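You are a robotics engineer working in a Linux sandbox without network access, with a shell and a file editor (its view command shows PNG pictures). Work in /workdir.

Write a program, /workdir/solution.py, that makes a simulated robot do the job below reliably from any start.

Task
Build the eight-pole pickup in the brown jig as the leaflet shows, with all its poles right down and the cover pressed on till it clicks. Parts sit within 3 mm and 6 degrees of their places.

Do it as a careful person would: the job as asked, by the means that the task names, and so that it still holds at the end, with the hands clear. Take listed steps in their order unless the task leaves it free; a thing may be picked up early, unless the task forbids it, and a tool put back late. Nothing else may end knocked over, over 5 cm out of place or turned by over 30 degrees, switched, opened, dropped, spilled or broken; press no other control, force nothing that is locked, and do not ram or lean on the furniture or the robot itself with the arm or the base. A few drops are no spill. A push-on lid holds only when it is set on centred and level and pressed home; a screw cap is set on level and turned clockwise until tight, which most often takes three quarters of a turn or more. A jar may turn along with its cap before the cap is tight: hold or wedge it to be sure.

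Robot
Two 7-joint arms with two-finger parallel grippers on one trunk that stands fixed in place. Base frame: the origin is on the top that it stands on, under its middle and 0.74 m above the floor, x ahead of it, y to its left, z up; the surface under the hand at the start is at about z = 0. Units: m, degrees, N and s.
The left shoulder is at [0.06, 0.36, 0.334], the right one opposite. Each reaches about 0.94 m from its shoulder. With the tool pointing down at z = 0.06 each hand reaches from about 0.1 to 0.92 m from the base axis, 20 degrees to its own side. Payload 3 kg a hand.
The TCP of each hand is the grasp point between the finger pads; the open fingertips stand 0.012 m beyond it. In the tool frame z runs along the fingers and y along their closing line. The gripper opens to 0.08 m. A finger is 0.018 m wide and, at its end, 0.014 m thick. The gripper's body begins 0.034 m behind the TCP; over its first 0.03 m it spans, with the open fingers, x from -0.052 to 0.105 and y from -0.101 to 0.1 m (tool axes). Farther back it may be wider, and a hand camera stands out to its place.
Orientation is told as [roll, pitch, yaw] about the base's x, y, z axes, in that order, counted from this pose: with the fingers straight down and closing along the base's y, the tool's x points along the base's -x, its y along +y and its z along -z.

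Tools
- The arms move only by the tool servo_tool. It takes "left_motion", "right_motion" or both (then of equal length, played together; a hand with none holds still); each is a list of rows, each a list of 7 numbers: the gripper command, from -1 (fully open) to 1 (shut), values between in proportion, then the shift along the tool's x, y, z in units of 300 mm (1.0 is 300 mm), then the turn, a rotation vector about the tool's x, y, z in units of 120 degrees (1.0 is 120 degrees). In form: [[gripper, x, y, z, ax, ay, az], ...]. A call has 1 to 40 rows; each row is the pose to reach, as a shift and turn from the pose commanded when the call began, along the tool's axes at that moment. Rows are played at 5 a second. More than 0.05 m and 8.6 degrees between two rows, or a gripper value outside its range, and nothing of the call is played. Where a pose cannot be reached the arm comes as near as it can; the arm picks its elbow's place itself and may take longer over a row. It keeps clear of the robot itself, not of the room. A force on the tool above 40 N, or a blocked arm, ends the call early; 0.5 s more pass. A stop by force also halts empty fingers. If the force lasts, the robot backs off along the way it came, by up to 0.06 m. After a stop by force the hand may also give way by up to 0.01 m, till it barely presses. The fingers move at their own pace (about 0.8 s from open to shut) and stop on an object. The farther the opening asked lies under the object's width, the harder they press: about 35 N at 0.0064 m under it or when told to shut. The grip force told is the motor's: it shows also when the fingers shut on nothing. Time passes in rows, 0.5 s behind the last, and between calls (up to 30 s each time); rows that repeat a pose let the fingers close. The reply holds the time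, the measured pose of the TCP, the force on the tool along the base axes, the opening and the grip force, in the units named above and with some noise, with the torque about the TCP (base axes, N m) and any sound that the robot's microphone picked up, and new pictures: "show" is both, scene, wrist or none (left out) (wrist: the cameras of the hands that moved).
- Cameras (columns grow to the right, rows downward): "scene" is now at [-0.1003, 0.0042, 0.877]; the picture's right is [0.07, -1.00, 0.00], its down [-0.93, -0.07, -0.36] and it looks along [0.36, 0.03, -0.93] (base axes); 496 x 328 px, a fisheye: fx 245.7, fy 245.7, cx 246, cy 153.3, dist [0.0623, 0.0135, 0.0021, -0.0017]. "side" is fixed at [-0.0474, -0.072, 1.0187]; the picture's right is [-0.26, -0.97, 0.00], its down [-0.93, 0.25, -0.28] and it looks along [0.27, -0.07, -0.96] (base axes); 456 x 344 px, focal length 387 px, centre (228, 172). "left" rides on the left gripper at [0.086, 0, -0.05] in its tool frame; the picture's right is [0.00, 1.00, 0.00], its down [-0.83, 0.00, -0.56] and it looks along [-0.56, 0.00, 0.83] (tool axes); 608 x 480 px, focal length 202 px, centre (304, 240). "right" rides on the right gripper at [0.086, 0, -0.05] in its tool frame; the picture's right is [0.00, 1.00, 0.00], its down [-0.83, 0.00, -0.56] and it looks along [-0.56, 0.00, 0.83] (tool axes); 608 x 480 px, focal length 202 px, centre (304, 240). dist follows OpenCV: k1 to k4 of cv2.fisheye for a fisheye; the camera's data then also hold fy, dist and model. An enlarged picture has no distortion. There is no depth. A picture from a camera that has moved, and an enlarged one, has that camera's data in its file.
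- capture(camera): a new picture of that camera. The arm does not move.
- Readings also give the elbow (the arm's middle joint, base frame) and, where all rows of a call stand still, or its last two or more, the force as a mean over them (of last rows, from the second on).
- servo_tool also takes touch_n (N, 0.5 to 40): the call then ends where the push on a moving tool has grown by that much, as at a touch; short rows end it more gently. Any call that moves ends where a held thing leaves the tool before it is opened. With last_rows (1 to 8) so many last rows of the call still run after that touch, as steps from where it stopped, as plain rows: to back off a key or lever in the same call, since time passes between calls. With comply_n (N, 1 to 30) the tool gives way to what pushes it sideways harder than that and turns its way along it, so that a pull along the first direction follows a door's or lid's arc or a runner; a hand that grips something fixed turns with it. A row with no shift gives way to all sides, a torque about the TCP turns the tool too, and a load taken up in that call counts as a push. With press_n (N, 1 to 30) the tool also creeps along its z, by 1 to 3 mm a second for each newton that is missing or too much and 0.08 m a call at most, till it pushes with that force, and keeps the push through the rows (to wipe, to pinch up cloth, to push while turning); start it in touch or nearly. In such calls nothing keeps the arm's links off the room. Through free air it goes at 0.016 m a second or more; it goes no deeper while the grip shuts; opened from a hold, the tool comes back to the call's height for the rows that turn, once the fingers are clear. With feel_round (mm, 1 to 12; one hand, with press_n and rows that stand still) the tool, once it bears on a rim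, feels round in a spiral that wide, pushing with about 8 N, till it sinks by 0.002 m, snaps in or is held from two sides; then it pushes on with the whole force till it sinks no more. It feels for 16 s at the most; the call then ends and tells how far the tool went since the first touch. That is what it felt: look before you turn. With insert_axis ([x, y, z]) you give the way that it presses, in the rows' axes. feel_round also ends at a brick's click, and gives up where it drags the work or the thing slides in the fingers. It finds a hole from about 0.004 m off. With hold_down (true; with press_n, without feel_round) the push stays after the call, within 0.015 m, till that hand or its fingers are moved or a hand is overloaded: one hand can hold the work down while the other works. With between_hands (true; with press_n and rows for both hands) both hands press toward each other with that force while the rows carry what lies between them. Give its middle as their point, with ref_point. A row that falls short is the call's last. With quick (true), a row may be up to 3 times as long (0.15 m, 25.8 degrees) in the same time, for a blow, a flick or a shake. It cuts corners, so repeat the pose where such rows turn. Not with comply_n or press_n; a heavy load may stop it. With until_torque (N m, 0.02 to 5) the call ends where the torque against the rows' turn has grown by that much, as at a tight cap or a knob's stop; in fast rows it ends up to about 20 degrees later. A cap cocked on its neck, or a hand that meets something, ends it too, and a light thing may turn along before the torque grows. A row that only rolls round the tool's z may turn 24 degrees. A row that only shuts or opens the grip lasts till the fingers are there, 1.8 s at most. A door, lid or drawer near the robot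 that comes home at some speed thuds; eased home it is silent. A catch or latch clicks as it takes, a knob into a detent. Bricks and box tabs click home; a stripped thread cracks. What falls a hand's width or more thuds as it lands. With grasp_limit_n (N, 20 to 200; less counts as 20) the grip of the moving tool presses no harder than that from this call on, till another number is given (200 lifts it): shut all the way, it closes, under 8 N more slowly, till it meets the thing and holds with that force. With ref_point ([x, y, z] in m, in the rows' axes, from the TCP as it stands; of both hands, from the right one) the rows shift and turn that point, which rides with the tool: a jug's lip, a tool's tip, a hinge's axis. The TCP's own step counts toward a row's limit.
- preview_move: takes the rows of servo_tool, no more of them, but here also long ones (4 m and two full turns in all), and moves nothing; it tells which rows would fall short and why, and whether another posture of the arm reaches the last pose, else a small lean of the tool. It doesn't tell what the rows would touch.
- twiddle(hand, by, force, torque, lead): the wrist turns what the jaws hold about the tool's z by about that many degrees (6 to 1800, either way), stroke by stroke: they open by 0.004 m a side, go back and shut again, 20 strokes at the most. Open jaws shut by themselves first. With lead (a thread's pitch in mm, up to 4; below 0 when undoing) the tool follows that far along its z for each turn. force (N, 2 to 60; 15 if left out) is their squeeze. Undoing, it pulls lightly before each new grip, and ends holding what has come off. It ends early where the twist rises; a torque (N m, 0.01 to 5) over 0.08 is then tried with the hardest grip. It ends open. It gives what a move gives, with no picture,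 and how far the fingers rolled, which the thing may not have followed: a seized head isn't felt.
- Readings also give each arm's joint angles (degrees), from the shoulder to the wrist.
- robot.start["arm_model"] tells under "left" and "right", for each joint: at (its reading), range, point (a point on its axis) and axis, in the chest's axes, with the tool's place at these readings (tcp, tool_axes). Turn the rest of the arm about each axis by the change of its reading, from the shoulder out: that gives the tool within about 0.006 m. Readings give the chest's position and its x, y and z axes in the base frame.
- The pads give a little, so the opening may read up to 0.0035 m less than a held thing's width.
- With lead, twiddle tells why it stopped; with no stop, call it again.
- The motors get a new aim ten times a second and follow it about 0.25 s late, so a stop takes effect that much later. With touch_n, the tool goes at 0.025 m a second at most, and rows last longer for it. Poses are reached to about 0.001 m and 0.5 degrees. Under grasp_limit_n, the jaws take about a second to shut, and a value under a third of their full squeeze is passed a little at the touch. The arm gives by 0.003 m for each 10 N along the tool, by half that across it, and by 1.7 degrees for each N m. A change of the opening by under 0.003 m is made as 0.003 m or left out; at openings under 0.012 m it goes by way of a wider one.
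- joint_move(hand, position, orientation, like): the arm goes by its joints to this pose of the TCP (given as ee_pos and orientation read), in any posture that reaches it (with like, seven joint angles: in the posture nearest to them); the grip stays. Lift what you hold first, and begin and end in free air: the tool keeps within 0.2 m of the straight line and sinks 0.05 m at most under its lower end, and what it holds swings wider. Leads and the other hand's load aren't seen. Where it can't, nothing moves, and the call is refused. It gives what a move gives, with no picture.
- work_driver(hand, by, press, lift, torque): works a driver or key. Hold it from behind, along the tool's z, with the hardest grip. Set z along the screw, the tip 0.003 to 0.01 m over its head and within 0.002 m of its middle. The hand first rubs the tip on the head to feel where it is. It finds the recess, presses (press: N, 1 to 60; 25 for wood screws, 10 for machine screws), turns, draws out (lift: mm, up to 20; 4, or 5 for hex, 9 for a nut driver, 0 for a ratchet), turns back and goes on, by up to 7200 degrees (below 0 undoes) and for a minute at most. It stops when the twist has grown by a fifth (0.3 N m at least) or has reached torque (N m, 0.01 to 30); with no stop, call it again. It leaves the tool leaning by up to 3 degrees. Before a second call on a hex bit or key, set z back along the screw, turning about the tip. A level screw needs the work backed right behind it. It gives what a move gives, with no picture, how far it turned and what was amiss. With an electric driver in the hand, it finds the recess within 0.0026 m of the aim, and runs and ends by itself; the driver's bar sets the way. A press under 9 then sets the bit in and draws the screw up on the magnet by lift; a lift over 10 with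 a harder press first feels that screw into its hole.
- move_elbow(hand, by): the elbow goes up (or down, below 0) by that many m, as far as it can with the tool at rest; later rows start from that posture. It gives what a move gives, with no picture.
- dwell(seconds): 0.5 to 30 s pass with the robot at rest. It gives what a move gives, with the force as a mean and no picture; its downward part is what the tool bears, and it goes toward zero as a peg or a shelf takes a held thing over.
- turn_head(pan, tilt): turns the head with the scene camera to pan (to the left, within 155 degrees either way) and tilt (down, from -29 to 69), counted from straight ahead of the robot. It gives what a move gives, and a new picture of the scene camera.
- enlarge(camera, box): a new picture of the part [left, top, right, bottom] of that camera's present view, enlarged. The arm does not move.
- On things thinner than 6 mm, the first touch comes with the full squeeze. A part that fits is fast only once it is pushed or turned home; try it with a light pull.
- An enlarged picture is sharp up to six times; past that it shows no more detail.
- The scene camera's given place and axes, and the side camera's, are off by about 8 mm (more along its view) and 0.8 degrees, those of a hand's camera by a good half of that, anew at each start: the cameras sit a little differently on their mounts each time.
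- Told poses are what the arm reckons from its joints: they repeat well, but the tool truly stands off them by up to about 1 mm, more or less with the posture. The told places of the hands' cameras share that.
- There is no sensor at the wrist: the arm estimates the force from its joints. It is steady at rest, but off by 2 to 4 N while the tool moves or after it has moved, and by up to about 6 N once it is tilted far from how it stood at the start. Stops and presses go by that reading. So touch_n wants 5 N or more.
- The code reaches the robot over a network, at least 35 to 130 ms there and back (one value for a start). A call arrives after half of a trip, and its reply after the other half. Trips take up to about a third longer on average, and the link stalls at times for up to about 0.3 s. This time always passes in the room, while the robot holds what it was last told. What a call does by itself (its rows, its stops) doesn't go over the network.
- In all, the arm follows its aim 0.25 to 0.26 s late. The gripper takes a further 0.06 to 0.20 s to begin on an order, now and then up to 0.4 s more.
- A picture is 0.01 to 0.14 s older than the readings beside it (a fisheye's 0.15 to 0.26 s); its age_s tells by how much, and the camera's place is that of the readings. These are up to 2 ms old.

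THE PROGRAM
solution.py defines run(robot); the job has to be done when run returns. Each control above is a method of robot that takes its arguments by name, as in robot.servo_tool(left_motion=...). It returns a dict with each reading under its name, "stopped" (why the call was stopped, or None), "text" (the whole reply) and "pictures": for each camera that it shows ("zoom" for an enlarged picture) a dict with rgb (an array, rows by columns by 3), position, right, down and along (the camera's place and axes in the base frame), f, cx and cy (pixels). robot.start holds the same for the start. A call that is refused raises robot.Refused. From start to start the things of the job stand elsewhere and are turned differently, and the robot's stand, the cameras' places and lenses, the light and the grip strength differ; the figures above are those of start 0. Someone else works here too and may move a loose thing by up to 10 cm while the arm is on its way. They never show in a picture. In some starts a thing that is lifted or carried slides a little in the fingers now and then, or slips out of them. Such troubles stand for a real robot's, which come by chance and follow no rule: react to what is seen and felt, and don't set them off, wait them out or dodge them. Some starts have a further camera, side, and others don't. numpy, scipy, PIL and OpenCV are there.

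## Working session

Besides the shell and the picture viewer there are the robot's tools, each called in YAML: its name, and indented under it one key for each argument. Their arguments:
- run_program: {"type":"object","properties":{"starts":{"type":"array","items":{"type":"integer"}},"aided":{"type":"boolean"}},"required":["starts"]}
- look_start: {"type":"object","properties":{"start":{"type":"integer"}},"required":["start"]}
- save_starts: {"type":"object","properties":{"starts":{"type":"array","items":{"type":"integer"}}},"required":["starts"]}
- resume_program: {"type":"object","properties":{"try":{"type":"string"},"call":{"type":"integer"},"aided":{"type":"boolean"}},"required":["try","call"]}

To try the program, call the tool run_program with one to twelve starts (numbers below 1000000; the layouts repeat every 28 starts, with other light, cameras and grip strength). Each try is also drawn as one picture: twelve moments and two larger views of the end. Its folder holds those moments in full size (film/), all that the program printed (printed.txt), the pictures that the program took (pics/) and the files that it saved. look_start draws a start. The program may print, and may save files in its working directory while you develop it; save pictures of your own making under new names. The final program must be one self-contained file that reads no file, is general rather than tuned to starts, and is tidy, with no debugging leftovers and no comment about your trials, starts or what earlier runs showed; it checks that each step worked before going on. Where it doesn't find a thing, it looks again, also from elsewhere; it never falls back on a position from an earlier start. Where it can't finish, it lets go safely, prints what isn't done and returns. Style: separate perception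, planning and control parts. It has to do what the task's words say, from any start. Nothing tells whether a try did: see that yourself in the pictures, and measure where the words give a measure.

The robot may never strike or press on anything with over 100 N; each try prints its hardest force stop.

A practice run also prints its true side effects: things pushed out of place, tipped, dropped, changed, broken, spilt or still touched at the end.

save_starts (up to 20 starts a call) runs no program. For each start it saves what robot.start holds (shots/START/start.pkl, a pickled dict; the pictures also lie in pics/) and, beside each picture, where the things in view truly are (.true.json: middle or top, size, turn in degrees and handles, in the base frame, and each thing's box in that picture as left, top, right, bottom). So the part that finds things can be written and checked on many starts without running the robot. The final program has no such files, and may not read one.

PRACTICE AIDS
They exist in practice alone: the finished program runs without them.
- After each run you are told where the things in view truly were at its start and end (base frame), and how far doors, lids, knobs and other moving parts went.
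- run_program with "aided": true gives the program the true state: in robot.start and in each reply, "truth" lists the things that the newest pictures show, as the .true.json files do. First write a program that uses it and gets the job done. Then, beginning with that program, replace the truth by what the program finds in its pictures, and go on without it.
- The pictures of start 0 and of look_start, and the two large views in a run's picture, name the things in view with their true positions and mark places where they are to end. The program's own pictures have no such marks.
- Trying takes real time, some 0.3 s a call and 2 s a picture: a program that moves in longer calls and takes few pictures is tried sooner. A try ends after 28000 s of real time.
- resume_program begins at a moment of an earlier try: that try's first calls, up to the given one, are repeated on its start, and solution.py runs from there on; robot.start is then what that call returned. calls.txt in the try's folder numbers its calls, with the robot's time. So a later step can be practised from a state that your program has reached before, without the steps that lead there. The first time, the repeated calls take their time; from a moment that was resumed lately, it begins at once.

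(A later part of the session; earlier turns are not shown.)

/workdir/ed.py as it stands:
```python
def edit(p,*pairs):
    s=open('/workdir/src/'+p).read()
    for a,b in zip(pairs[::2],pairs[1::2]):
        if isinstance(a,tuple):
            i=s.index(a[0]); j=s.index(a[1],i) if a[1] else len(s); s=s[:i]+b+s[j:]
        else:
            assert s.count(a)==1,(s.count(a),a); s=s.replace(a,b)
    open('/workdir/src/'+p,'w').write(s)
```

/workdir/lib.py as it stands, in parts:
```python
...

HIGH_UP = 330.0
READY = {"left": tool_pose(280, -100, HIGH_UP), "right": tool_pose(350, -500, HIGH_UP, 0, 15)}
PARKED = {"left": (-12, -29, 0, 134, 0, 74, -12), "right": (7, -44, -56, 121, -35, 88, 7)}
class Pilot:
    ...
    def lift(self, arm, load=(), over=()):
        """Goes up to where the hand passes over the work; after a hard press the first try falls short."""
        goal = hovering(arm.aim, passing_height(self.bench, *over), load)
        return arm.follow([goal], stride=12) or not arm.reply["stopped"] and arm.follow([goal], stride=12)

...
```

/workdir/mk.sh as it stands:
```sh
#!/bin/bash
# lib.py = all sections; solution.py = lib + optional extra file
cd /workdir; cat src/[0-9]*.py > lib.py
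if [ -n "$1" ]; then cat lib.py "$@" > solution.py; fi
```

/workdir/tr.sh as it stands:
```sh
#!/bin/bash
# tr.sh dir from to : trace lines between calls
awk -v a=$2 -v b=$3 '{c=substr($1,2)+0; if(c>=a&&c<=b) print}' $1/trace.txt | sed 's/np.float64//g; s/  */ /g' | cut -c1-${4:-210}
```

```bash
cd /workdir; grep -n "Setback\|MOVE\|SLIP\|SITS\|survey" runs/033_start162/trace.txt | cut -c1-230 | tail -42; ./tr.sh runs/033_start162 640 653 220
```

```text
66:[91] SITS magnet True rel [-1.07  0.12  0.  ]
67:[91] MOVE coil ('left', 'coil', 'drag', 2.5, '[ 444. -115.   24.   -2.   -0.    0.]', 36.0, '[ 437. -103.   24.   23.   -0.    0.]')
76:[99] MOVE coil ('left', 'coil', 'seat', 4.2, '[421. -82.  21. 117.  20.  -0.]', np.float64(33.5), '[ 314. -167.   50.   90.   20.    0.]')
109:[128] SITS coil True rel [ 0.42 -0.38 -0.  ]
110:[128] MOVE coil ('left', 'coil', 'drag', 0.2, '[ 228. -314.   24. -169.   -0.    0.]', 36.0, '[ 242. -314.   24.  166.   -0.    0.]')
125:[143] MOVE coil ('left', 'coil', 'seat', 3.4, '[ 245. -296.   20. -100.  -10.    0.]', np.float64(33.5), '[ 338. -175.   49.  -90.  -10.   -0.]')
153:[170] SITS coil True rel [ 0.56  0.6  -0.  ]
154:[170] MOVE pole ('left', 'pole', 'seat', 0.1, '[ 268. -195.   27.  -90.   -0.    0.]', np.float64(20.5), '[ 313. -224.   55.  -91.   -0.    0.]')
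178:[190] SITS pole True rel [ 0.62 -0.09  0.  ]
179:[190] MOVE pole ('left', 'pole', 'seat', 0.2, '[ 324. -296.   27.  -90.   -0.    0.]', np.float64(20.5), '[ 314. -205.   55.  -90.   -0.    0.]')
203:[210] SITS pole True rel [ 0.16 -0.25  0.  ]
204:[210] MOVE pole ('left', 'pole', 'seat', 0.2, '[ 292. -293.   27.  -90.    0.   -0.]', np.float64(20.5), '[ 314. -186.   55.  -90.   -0.    0.]')
230:[232] SITS pole True rel [-0.14  0.63 -0.  ]
231:[232] MOVE pole ('left', 'pole', 'seat', 0.1, '[ 213. -197.   27. -105.   -0.    0.]', np.float64(20.5), '[ 314. -167.   55.  -90.   -0.    0.]')
253:[250] SITS pole True rel [ 0.24 -0.13  0.  ]
254:[250] MOVE pole ('left', 'pole', 'seat', 0.1, '[ 214. -160.   27. -105.   -0.    0.]', np.float64(20.5), '[ 339. -167.   55.  -90.   -0.   -0.]')
276:[268] SITS pole True rel [0.15 0.25 0.  ]
277:[268] MOVE pole ('left', 'pole', 'seat', 0.2, '[ 253.  -53.   27. -105.   -0.    0.]', np.float64(20.5), '[ 338. -186.   55. -105.   -0.   -0.]')
301:[288] SITS pole True rel [-0.35  0.18  0.  ]
302:[288] MOVE pole ('left', 'pole', 'seat', 0.2, '[ 285. -324.   27. -120.   -0.    0.]', np.float64(20.5), '[ 338. -204.   55. -120.   -0.    0.]')
311:[298]    SLIP left [ 317. -252.   76. -120.   -0.    0.] w 0.0 of 8.3 stopped in row 3 (left hand): the held thing left the tool; the comman
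316:[302] !! Setback: a part has slipped from the fingers.
327:[358] MOVE pole ('left', 'pole', 'relay', 4.3, '[ 383. -204.   13.   -2.   -0.    0.]', np.float64(27.4514447698027), '[ 360. -315.   13.  -18.    0.   -0.]')
347:[377] !! Setback: the pole has not stayed where it was set down.
358:[433] MOVE pole ('left', 'pole', 'relay', 0.4, '[ 279. -323.   13. -128.    0.    0.]', np.float64(20.5), '[ 280. -355.   13.  -90.    0.    0.]')
374:[450] MOVE pole ('left', 'pole', 'relay', 2.4, '[ 280. -346.   16.   90.   43.    0.]', np.float64(20.5), '[ 297. -329.   25.  -60.  -34.    0.]')
399:[479] !! Setback: the pole has not stayed where it was set down.
412:[537] MOVE pole ('left', 'pole', 'relay', 4.4, '[ 357. -313.   15.  -18.  -26.    0.]', np.float64(20.500000000000004), '[ 343. -389.   20.   60.   51.    0.]')
428:[552] MOVE pole ('left', 'pole', 'seat', 1.0, '[ 340. -395.   28.  120.   10.   -0.]', np.float64(20.5), '[ 338. -204.   56.  120.   10.    0.]')
461:[581] SITS pole True rel [-0.37  0.09  0.  ]
462:[581] MOVE pole ('left', 'pole', 'relay', 0.2, '[ 308. -348.   13.  119.   -0.    0.]', np.float64(20.5), '[ 300. -354.   13.  120.   -0.   -0.]')
478:[596] MOVE pole ('left', 'pole', 'relay', 3.2, '[ 296. -347.   16.  120.   43.    0.]', np.float64(20.5), '[ 278. -329.   25.  -75.  -34.    0.]')
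500:[621] MOVE pole ('left', 'pole', 'seat', 0.3, '[ 280. -334.   27.  -45.   -0.    0.]', np.float64(20.5), '[ 338. -223.   55.  -45.   -0.   -0.]')
524:[641] SITS pole True rel [ 0.15  0.49 -0.  ]
525:[641] MOVE cover ('left', 'cover', 'seat', 5.6, '[296. -81.  16. -13.  -0.   0.]', np.float64(55.9), '[ 326. -163.   37.  -90.   -0.   -0.]')
537:[652] !! Setback: the fingers do not get hold of the cover.
548:[708] MOVE cover ('left', 'cover', 'seat', 5.9, '[296. -81.  21. -13.  -0.   0.]', np.float64(55.9), '[ 326. -163.   42.  -90.   -0.   -0.]')
559:[718] !! Setback: the fingers do not get hold of the cover.
570:[774] MOVE cover ('left', 'cover', 'seat', 5.9, '[295. -81.  16. 167.  -0.   0.]', np.float64(55.9), '[ 326. -227.   38.  -90.   -0.   -0.]')
587:[790] !! Setback: the fingers do not get hold of the cover.
604:[852] MOVE cover ('left', 'cover', 'drag', 0.0, '[ 327.  -89.   28. -103.   -0.    0.]', 40.0, '[ 334.  -77.   28. -103.   -0.    0.]')
613:[860] MOVE cover ('left', 'cover', 'seat', 0.8, '[322. -78.  16. -13.   0.   0.]', np.float64(62.4), '[ 326. -185.   37.  -90.   -0.   -0.]')
[640] sighting jig sup 0.62 n 423 moved [-0.52 -0.22 -0.46 0. 0.01 0.14] f 305
[641] sighting coil sup 0.51 n 107 moved [-0.15 -0.2 -0.09 -0. -0. 0.03] f 1082
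[641] seated_fit pole sup 0.81 n 46 moved [ 0.45 0.24 -0. -0. 0. 0. ] f 1082
[641] SITS pole True rel [ 0.15 0.49 -0. ]
[641] MOVE cover ('left', 'cover', 'seat', 5.6, '[296. -81. 16. -13. -0. 0.]', (55.9), '[ 326. -163. 37. -90. -0. -0.]')
[643] l follow t=779 [296.2 -81.2 60.2 -13. 0.2 -0.4] err [ 0.39 0.28 -0.51] F [ 2.2 -0.1 -3.1] w 56.4 
[643] arrived q [ 68. 22. -5. 136. 7. 21. 44.] planned [ 64. 29. -1. 135. 2. 16. 47.] clear [128.]
[644] sighting cover sup 0.71 n 296 moved [-0.22 -0.43 -0.75 -0. 0.01 0.04] f 761
[645] sighting jig sup 0.60 n 301 moved [ 0.19 -0.51 -0.22 0. -0. 0.08] f 476
[646] l follow t=782 [294.1 -82.1 31.4 -13.1 0.2 -0.3] err [-0.57 -0.45 -0.11] F [ 1.4 0. -2.5] w 56.4 
[647] l follow t=783 [294.6 -81.2 31.5 -13.1 0.2 -0.3] err [-0.07 0.45 -0.01] F [ 1.1 1. -2.3] w 56.4 
[648] l follow t=784 [294.2 -81.5 25.7 -13.1 0.2 -0.4] err [-0.47 0.15 9.7 ] F [ 1.2 0.1 -1.2] w 56.4 {'touch_n': 8.0} NO stopped in row 3 (left hand): the force on the tool changed by as much as was asked; the commanded
[649] l follow t=786 [294.4 -81.6 26. -13.1 -0.2 0.1] err [-0.27 0.05 10. ] F [ 1.7 -0.6 -1.1] w 56.4 {'touch_n': 8.0} NO stopped in row 2 (left hand): the force on the tool changed by as much as was asked; the commanded
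[650] l follow t=787 [294.4 -81.7 26.1 -13.1 -0.2 0.2] err [ 0. -0.1 0.1] F [ 1.9 -0.9 -2.3] w 56.4 
[651] l follow t=789 [294.2 -81.8 61. -13.1 -0.2 0.2] err [-0.19 -0.14 0.21] F [ 2.8 0.6 -2.7] w 56.4 
[652] l follow t=790 [294.6 -82. 86.4 -13.1 -0.2 0.2] err [ 0.4 -0.2 0.4] F [ 1.2 0.4 -2.4] w 56.4 
[652] !! Setback: the fingers do not get hold of the cover.
```

```bash
cd /workdir; grep -n "Setback\|MOVE\|SLIP\|SITS" runs/033_start170/trace.txt | cut -c1-200 | head -34; grep -n "Setback\|MOVE\|SLIP" runs/033_start171/trace.txt | cut -c1-200 | head -12
```

```text
17:[45] MOVE baseplate ('left', 'baseplate', 'seat', 1.3, '[ 231. -263.   15. -136.  -10.    0.]', np.float64(57.6), '[ 324. -397.   29.  -90.  -10.    0.]')
38:[64] SITS baseplate True rel [-1.12  0.1  -0.  ]
39:[64] MOVE magnet ('right', 'magnet', 'relay', 13.4, '[  93. -511.   18. -101.   48.    0.]', np.float64(22.8), '[ 282. -276.   19.    0.   45.    0.]')
58:[85] MOVE magnet ('left', 'magnet', 'seat', 3.7, '[ 259. -276.   17. -180.   10.   -0.]', np.float64(22.8), '[ 324. -397.   36.   90.   10.    0.]')
84:[108] SITS magnet False rel [ 2.56 -0.14 -0.  ]
104:[126] SITS magnet False rel [-3.58 -0.87  0.  ]
115:[135] SITS magnet True rel [-0.18  0.08  0.  ]
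116:[135] MOVE coil ('left', 'coil', 'drag', 17.1, '[ 198. -381.   26.  161.  -12.    0.]', 36.0, '[ 222. -386.   26. -149.  -12.    0.]')
118:[136] MOVE coil ('left', 'coil', 'drag', 17.5, '[ 201. -383.   26. -179.  -12.    0.]', 36.0, '[ 238. -385.   26. -129.  -12.    0.]')
135:[149] !! Setback: the left arm finds no way to [ 201. -383.   26.].
136:[149] MOVE coil ('right', 'coil', 'drag', 11.7, '[ 190. -539.   27.  -14.   30.    0.]', 36.0, '[ 197. -552.   27.  -14.   30.    0.]')
148:[161] MOVE coil ('right', 'coil', 'relay', 13.6, '[ 198. -551.   21. -104.   20.    0.]', np.float64(33.5), '[ 300. -556.   21.    0.   20.    0.]')
168:[180] MOVE coil ('right', 'coil', 'seat', 7.1, '[ 303. -556.   22.   -1.   30.   -0.]', np.float64(33.5), '[ 313. -395.   50.  -90.   30.    0.]')
200:[207] SITS coil True rel [ 0.32 -0.55  0.  ]
201:[207] MOVE coil None
202:[207] !! Setback: no coil is found where it can be taken.
211:[261] MOVE coil ('left', 'coil', 'drag', 19.0, '[ 199. -380.   26.  160.  -12.    0.]', 36.0, '[ 223. -386.   26. -150.  -12.    0.]')
213:[262] MOVE coil ('left', 'coil', 'drag', 18.9, '[ 198. -382.   26. -180.  -12.    0.]', 36.0, '[ 224. -378.   26.  130.  -12.    0.]')
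215:[263] MOVE coil ('left', 'coil', 'drag', 17.9, '[ 199. -385.   26. -160.  -12.    0.]', 36.0, '[ 223. -379.   26.  150.  -12.    0.]')
217:[264] MOVE coil ('left', 'coil', 'drag', 17.7, '[ 202. -382.   26. -180.  -12.    0.]', 36.0, '[ 239. -384.   26. -130.  -12.    0.]')
231:[277] MOVE coil ('right', 'coil', 'relay', 18.1, '[ 226. -410.   21.  -71.   20.    0.]', np.float64(33.5), '[ 294. -242.   21.   45.   20.   -0.]')
261:[307] !! Setback: the right arm finds no way to [ 294. -242.   21.].
262:[307] MOVE coil ('right', 'coil', 'relay', 13.2, '[ 200. -466.   22.  -90.   48.   -0.]', np.float64(33.5), '[ 249. -277.   22.    0.   45.    0.]')
285:[329] MOVE coil ('left', 'coil', 'seat', 3.8, '[ 239. -277.   20. -180.   10.    0.]', np.float64(33.5), '[ 337. -396.   49.   90.   10.   -0.]')
315:[359] SITS coil True rel [ 0.09  0.49 -0.  ]
316:[359] MOVE pole ('left', 'pole', 'seat', 0.3, '[ 336. -316.   27.  120.   -0.    0.]', np.float64(20.5), '[ 312. -367.   55.  120.   -0.   -0.]')
339:[378] SITS pole True rel [ 0.2  0.5 -0. ]
340:[378] MOVE pole ('left', 'pole', 'seat', 0.6, '[ 245. -335.   27.  180.   -0.    0.]', np.float64(20.5), '[ 311. -386.   55. -165.    0.   -0.]')
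364:[400] SITS pole True rel [-0.13 -0.17 -0.  ]
365:[400] MOVE pole ('right', 'pole', 'seat', 5.4, '[ 385. -460.   29.  -15.   20.    0.]', np.float64(20.5), '[ 311. -406.   57.  -30.   20.    0.]')
391:[425] SITS pole True rel [-0.58 -0.2  -0.  ]
392:[425] MOVE pole ('right', 'pole', 'seat', 2.5, '[ 323. -581.   29.  -30.   20.    0.]', np.float64(20.5), '[ 311. -425.   57.   -1.   20.    0.]')
400:[433]    SLIP right [ 322. -580.   79.  -30.   20.    0.] w 0.0 of 8.3 stopped in row 6 (right hand): the held thing left the tool; the comma
405:[437] !! Setback: a part has slipped from the fingers.
17:[45] MOVE baseplate ('left', 'baseplate', 'seat', 1.3, '[ 102. -180.   15.  125.   10.    0.]', np.float64(57.6), '[ 324. -300.   29.  -90.   10.    0.]')
37:[66]    SLIP left [ 218. -156.   55.  124.   10.    0.] w 6.6 of 46.5 stopped in row 4 (left hand): the held thing left the tool; the comman
42:[70] !! Setback: a part has slipped from the fingers.
59:[132] MOVE baseplate ('left', 'baseplate', 'seat', 1.1, '[ 143. -169.   15.  126.   10.    0.]', np.float64(57.6), '[ 324. -300.   29.  -90.   10.    0.]')
103:[172] MOVE magnet None
104:[172] !! Setback: no magnet is found where it can be taken.
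115:[228] MOVE magnet ('left', 'magnet', 'seat', 0.7, '[ 177. -199.   15.  -80.   -0.    0.]', np.float64(22.8), '[ 324. -287.   35.  -90.   -0.    0.]')
140:[250] MOVE coil ('left', 'coil', 'seat', 7.9, '[ 323. -455.   22.   87.   30.    0.]', np.float64(33.5), '[ 312. -267.   50.   90.   30.    0.]')
195:[298] MOVE coil ('left', 'coil', 'drag', 0.0, '[ 267. -279.   24. -171.   -0.    0.]', 36.0, '[ 243. -279.   24. -171.   -0.    0.]')
206:[308] MOVE coil ('left', 'coil', 'seat', 3.1, '[ 241. -270.   21.   99.   20.   -0.]', np.float64(33.5), '[ 336. -287.   50.   90.   20.    0.]')
237:[336] MOVE pole ('left', 'pole', 'seat', 0.2, '[ 380. -240.   27.  135.   -0.    0.]', np.float64(20.5), '[ 313. -323.   55.  120.    0.   -0.]')
262:[356] MOVE pole ('left', 'pole', 'seat', 0.2, '[ 278. -361.   27.  165.   -0.    0.]', np.float64(20.5), '[ 311. -305.   55.  165.    0.    0.]')
```

```bash
cd /workdir; ./py show.py runs/033_start162 644 645; cp v/a.png v/b.png; ./py show.py runs/033_start170 108p 126p 135p; ./tr.sh runs/033_start170 98 135 170
```

```text
[99] l follow t=177 [ 323.6 -397.2 57.7 89.8 10.2 0. ] err [-0.22 0.14 0.05] F [ 0.1 -0.6 0. ] w 10.9 
[99] arrived q [ 46. 73. 43. 60. -46. 53. -183.] planned [ 59. 68. 19. 59. -19. 46. -193.] clear [61.]
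[100] sighting jig sup 0.63 n 354 moved [ 0.64 -0.17 0.36 -0. -0. -0.03] f 434
[101] sighting baseplate sup 0.85 n 164 moved [ 0.07 -0.09 0.86 -0. 0. -0.02] f 585
[101] fit magnet sup 0.73 n 73 moved [-1.26 0.2 1.39 -0.02 0.56 0.05] f 585
[102] l follow t=179 [ 324. -396.3 40.3 89.9 10.2 0. ] err [0.12 0.23 0.3 ] F [0.8 0. 0.1] w 10.9 
[103] l follow t=180 [ 324.2 -397.1 36.1 89.8 10.2 0. ] err [ 0.32 -0.57 3.8 ] F [ 1.5 -0.2 0.7] w 10.9 {'touch_n': 6.0} NO stopped in row 3 (left hand): the force on the
[104] l follow t=182 [ 324.3 -397.2 36.1 89.9 10.2 0. ] err [ 0.42 -0.67 3.8 ] F [ 1.5 -0.4 0.7] w 10.9 {'touch_n': 6.0} NO stopped in row 2 (left hand): the force on the
[104] ENTER magnet True lift 3.5 off [ 0.42 -0.67 3.3 ]
[105] l follow t=183 [ 324.2 -397.2 36.1 89.8 10.2 0. ] err [-0.1 0. 0. ] F [ 1.2 -0.4 0.5] w 18.9 
[106] l follow t=185 [ 324.2 -396.8 54.5 89.9 10.2 0. ] err [-0.1 0.4 0.59] F [ 1.5 -0.1 -0.2] w 18.9 
[107] sighting jig sup 0.57 n 364 moved [-0.05 0.07 0.19 -0. 0. -0.04] f 428
[108] sighting baseplate sup 0.81 n 213 moved [ 0.65 0.2 0.66 -0. -0. 0.12] f 715
[108] seated_fit magnet sup 0.61 n 160 moved [-3.43 0.18 1.1 1.55 2.42 0.09] f 715
[108] SITS magnet False rel [ 2.56 -0.14 -0. ]
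[109] SHORT 9 [ 330. -396. 88. -0. -12. -0.] row 5, 6, 7, 8, 9 (row 5: joint 7 at its end (1 is at the shoulder); short by 0.0 m and 137.0 degrees; another posture of the
[110] SHORT 13 [ 330. -396. 88. -0. -12. -0.] row 7, 8, 9, 10, 11, 12, 13 (row 7: joint 7 at its end (1 is at the shoulder); short by 0.0 m and 135.0 degrees; another pos
[111] l jump t=188 [ 325. -397. 144. 90. 10. 0.] True q [ 46. 63. 42. 63. -39. 57. -185.] dq 1 w 18.9 
[112] l jump t=189 [ 324. -393. 130. 115. 7. 3.] True q [ 49. 63. 37. 62. -36. 58. -160.] dq 1 w 18.9 
[113] l jump t=191 [ 327. -385. 107. 177. 3. 3.] True q [ 56. 63. 26. 59. -29. 59. -101.] dq 1 w 18.9 
[114] l jump t=194 [ 331. -382. 103. -122. 2. 5.] True q [ 62. 62. 16. 57. -22. 61. -42.] dq 2 w 18.9 
[115] l jump t=196 [ 334. -386. 116. -61. -4. 8.] True q [ 69. 62. 5. 54. -14. 62. 17.] dq 2 w 18.9 
[116] l jump t=198 [ 330. -396. 145. 0. -12. 0.] True q [75. 61. -5. 52. -8. 64. 76.] dq 3 w 18.9 
[117] l jump t=199 [ 331. -396. 55. -0. -12. 0.] True q [ 78. 71. -12. 48. -1. 58. 75.] dq 0 w 18.9 
[119] l follow t=200 [ 330.8 -396. 54.4 -0. -12. 0.1] err [ 0.4 -0.18 0.08] F [ 0.7 -0.2 0.2] w 26.9 
[119] arrived q [ 78. 71. -12. 48. -1. 58. 75.] planned [ 78. 73. -12. 47. -0. 57. 75.] clear [28.]
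[120] l follow t=202 [ 330.8 -396. 54.4 -0. -12. 0.1] err [ 0.4 -0.18 0.08] F [ 0.7 -0.2 0.2] w 21.8 
[121] l follow t=204 [ 330.4 -396.7 36.4 -0. -12. 0.1] err [-0. -0.88 2.59] F [ 0.8 -0.1 1.7] w 21.8 {'touch_n': 6.0} NO stopped in row 7 (left hand): the force on the to
[122] l follow t=208 [ 331.8 -397.5 36.1 0. -12.1 0. ] err [ 1.4 -0.79 -0.3 ] F [2.6 0.6 7.1] w 21.8 {'press_n': 6.0} 
[123] l follow t=210 [ 330.4 -397.1 51.1 -0. -12. 0.1] err [-1.4 0.4 -3.03] F [ 0.4 -0.1 0.7] w 21.8 
[124] l follow t=212 [ 330.4 -397. 51.4 -0. -12. 0.1] err [0. 0.1 0.3] F [ 0.6 -0.1 0.7] w 26.9 
[125] sighting jig sup 0.58 n 367 moved [-0.65 0.13 0.55 -0. 0. 0.16] f 277
[126] sighting baseplate sup 0.61 n 350 moved [-0.67 -0.07 0.26 0. -0. -0.08] f 624
[126] seated_fit magnet sup 0.74 n 111 moved [ 3.59 0.28 -0.39 -1.38 -0.3 0.45] f 624
[126] SITS magnet False rel [-3.58 -0.87 0. ]
[128] l follow t=215 [ 331.8 -395.4 54.4 -0. -12. 0.1] err [0.39 0.42 0.07] F [1.1 0.1 0.2] w 26.9 
[128] arrived q [ 78. 71. -11. 48. -1. 58. 75.] planned [ 78. 73. -12. 46. -0. 57. 75.] clear [29.]
[129] l follow t=217 [ 331.8 -395.2 54.6 -0. -12. 0.1] err [0.2 0.41 0.24] F [0.9 0. 0.4] w 21.8 
[130] l follow t=219 [ 331.6 -396. 36.4 0. -12. 0. ] err [ 0.19 -0.17 2.59] F [-0.1 0.5 3.1] w 21.8 {'touch_n': 6.0} 
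[131] l follow t=223 [ 332.9 -396.7 36.2 -0.4 -12.1 -0.1] err [ 1.43 -0.77 1.53] F [ 1.7 -0.9 6.3] w 21.8 {'press_n': 6.0} 
[132] l follow t=224 [ 330.6 -395.6 50.8 -0.5 -12. -0.1] err [-2.3 1.07 -3.38] F [ 0. 0.6 -0.4] w 21.8 
[133] l follow t=226 [ 330.6 -395.6 50.8 -0.5 -12. -0.1] err [0. 0. 0.] F [-0.1 0.5 -0.4] w 26.9 
[134] sighting jig sup 0.58 n 367 moved [ 0.02 1.01 0.66 -0. 0. 0.02] f 277
[135] sighting baseplate sup 0.60 n 347 moved [-0.5 -0.89 0.42 0. -0. -0.06] f 623
[135] seated_fit magnet sup 0.74 n 112 moved [ 0.15 -0.67 -0.38 -1.56 -0.42 0.7 ] f 623
[135] SITS magnet True rel [-0.18 0.08 0. ]
[135] MOVE coil ('left', 'coil', 'drag', 17.1, '[ 198. -381. 26. 161. -12. 0.]', 36.0, '[ 222. -386. 26. -149. -12. 0.]')
```

View /workdir/v/b.png

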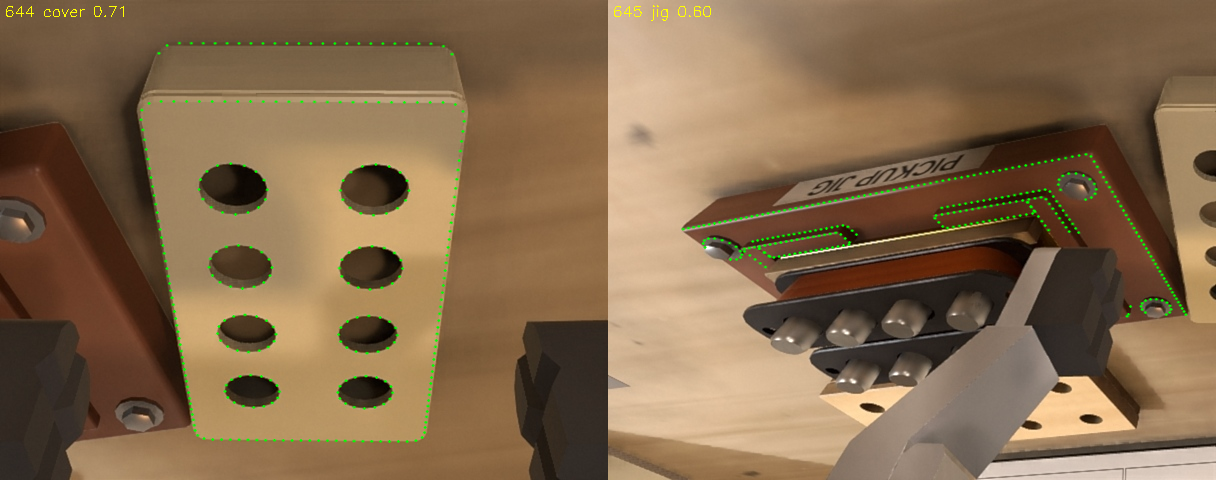

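View /workdir/v/a.png

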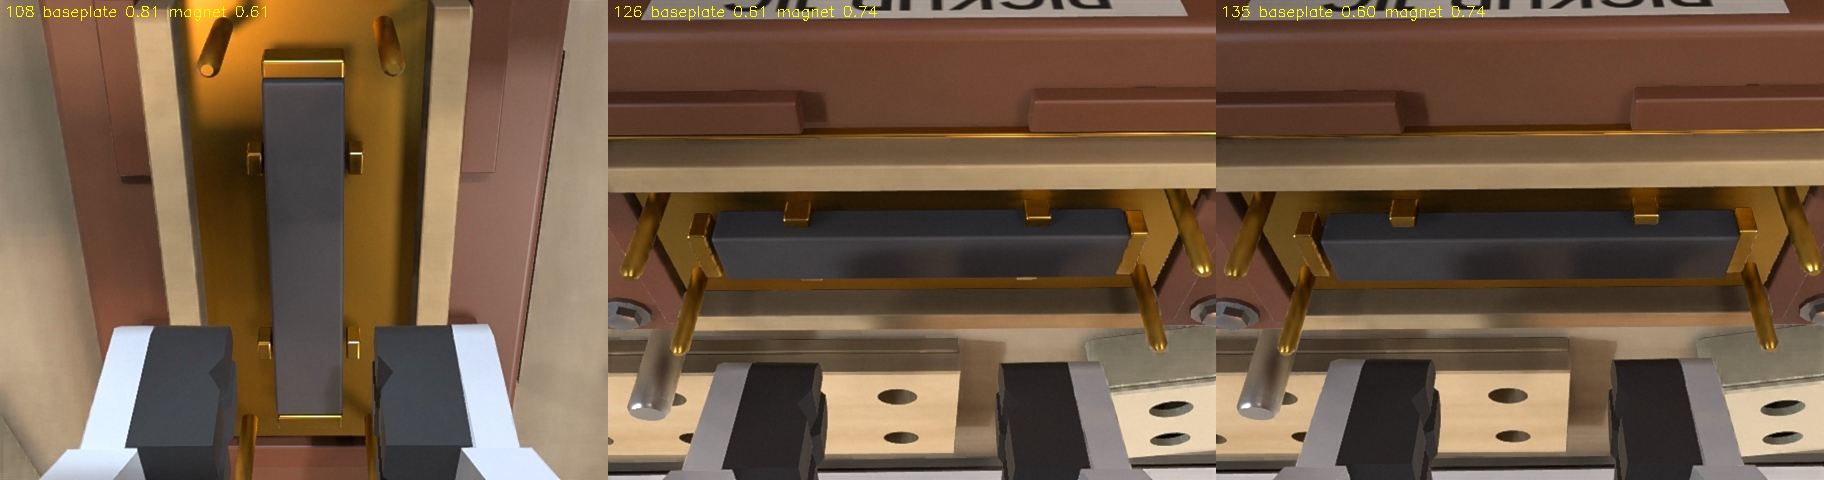

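```bash
cd /workdir; cat > e1.py <<'E'
from ed import edit
edit('75_pilot.py',
'"""Goes up to where the hand passes over the work; after a hard press the first try falls short."""',
'"""Goes up to where the hand passes over the work, in a second move if the first falls short."""',
'''HIGH_UP = 330.0
''','''# ----------------------------------------------------------------------------- getting about

HIGH_UP = 330.0
''')
E
PYTHONPATH=/workdir python3 e1.py; ./mk.sh; cp lib.py solution.py; grep -n '#' solution.py | cut -c1-150; grep -n "open(\|pickle\|truth\|import \|print(" solution.py; wc solution.py
```

```text
17:# =============================================================================
18:# Geometry
19:# =============================================================================
238:# ----------------------------------------------------------------------------- the things of the job
239:# Each shape has its origin in the middle of its foot, x along its length and z up.
385:# ----------------------------------------------------------------------------- the hand, in the tool frame
391:# Edges of one finger that face the camera; y counts from the face of its pad.
439:# =============================================================================
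440:# Perception: pictures and edge fitting
441:# =============================================================================
443:LINEAR_LIGHT = np.float32((np.arange(256) / 128) ** 2.2)  # in linear light, blur does not shift an edge
603:# ----------------------------------------------------------------------------- finding things on the bench
945:# The way to search, what for, how far from the jig, and the least support; the surest come first.
1156:# ----------------------------------------------------------------------------- close looks
1242:# =============================================================================
1243:# Planning: the arms' reach
1244:# =============================================================================
1410:# ----------------------------------------------------------------------------- room for the hand
1475:# ----------------------------------------------------------------------------- routes
1534:# ----------------------------------------------------------------------------- moves
1539:    flank: float     # height of the sides that it is held by
1540:    tips: tuple      # heights of the fingertips over its foot
1541:    offsets: tuple   # places of the grip along it
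1542:    back: tuple      # height of the face that the fingertips drag it by, and their opening
1543:    mouth: float     # height over its seat at which it begins to enter
1544:    entry: float     # how far it has to have entered before it is let go
1875:# =============================================================================
1876:# Control
1877:# =============================================================================
1879:GIVE_ACROSS = 0.15  # mm for each N
1902:    # ------------------------------------------------------------------------- readings
1924:    # ------------------------------------------------------------------------- moving
2026:    # ------------------------------------------------------------------------- looking
2082:# ----------------------------------------------------------------------------- getting about
2174:# =============================================================================
2175:# The task
2176:# =============================================================================
2257:    # ------------------------------------------------------------------------- looking closely
2283:    # ------------------------------------------------------------------------- taking and setting down
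2377:    # ------------------------------------------------------------------------- building
6:import contextlib
7:import functools
8:import itertools
9:from dataclasses import dataclass
11:import cv2
12:import numpy as np
13:from scipy import ndimage
14:from scipy.spatial import ConvexHull
15:from scipy.spatial.transform import Rotation
2208:                print(f"Setback: {setback}.")
2472:        print("Not put in: " + ", ".join(shape.name for shape in left) if left else "The pickup is built.")
  2485  14275 122780 solution.py
```

```bash
cd /workdir; grep -n -i '"""' solution.py | grep -i "start\|trial\|run \|runs\|try\|earlier\|before\|often\|seen" | cut -c1-170
```

```text
882:        """Parts that stand where they stood before, though something may now lie on them."""
1030:    """Where the things on the bench were last seen."""
1262:    """Angles about two square axes, the inner one first, that take start to end; NaN if none do."""
1719:        """A cost on what has been tried before."""
1990:        """Goes down to the goal or to a touch that a second try confirms; gives the height that is left."""
2405:        """Counts a part as built once it is seen right down, or the cover once it has clicked; else works it in."""
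```

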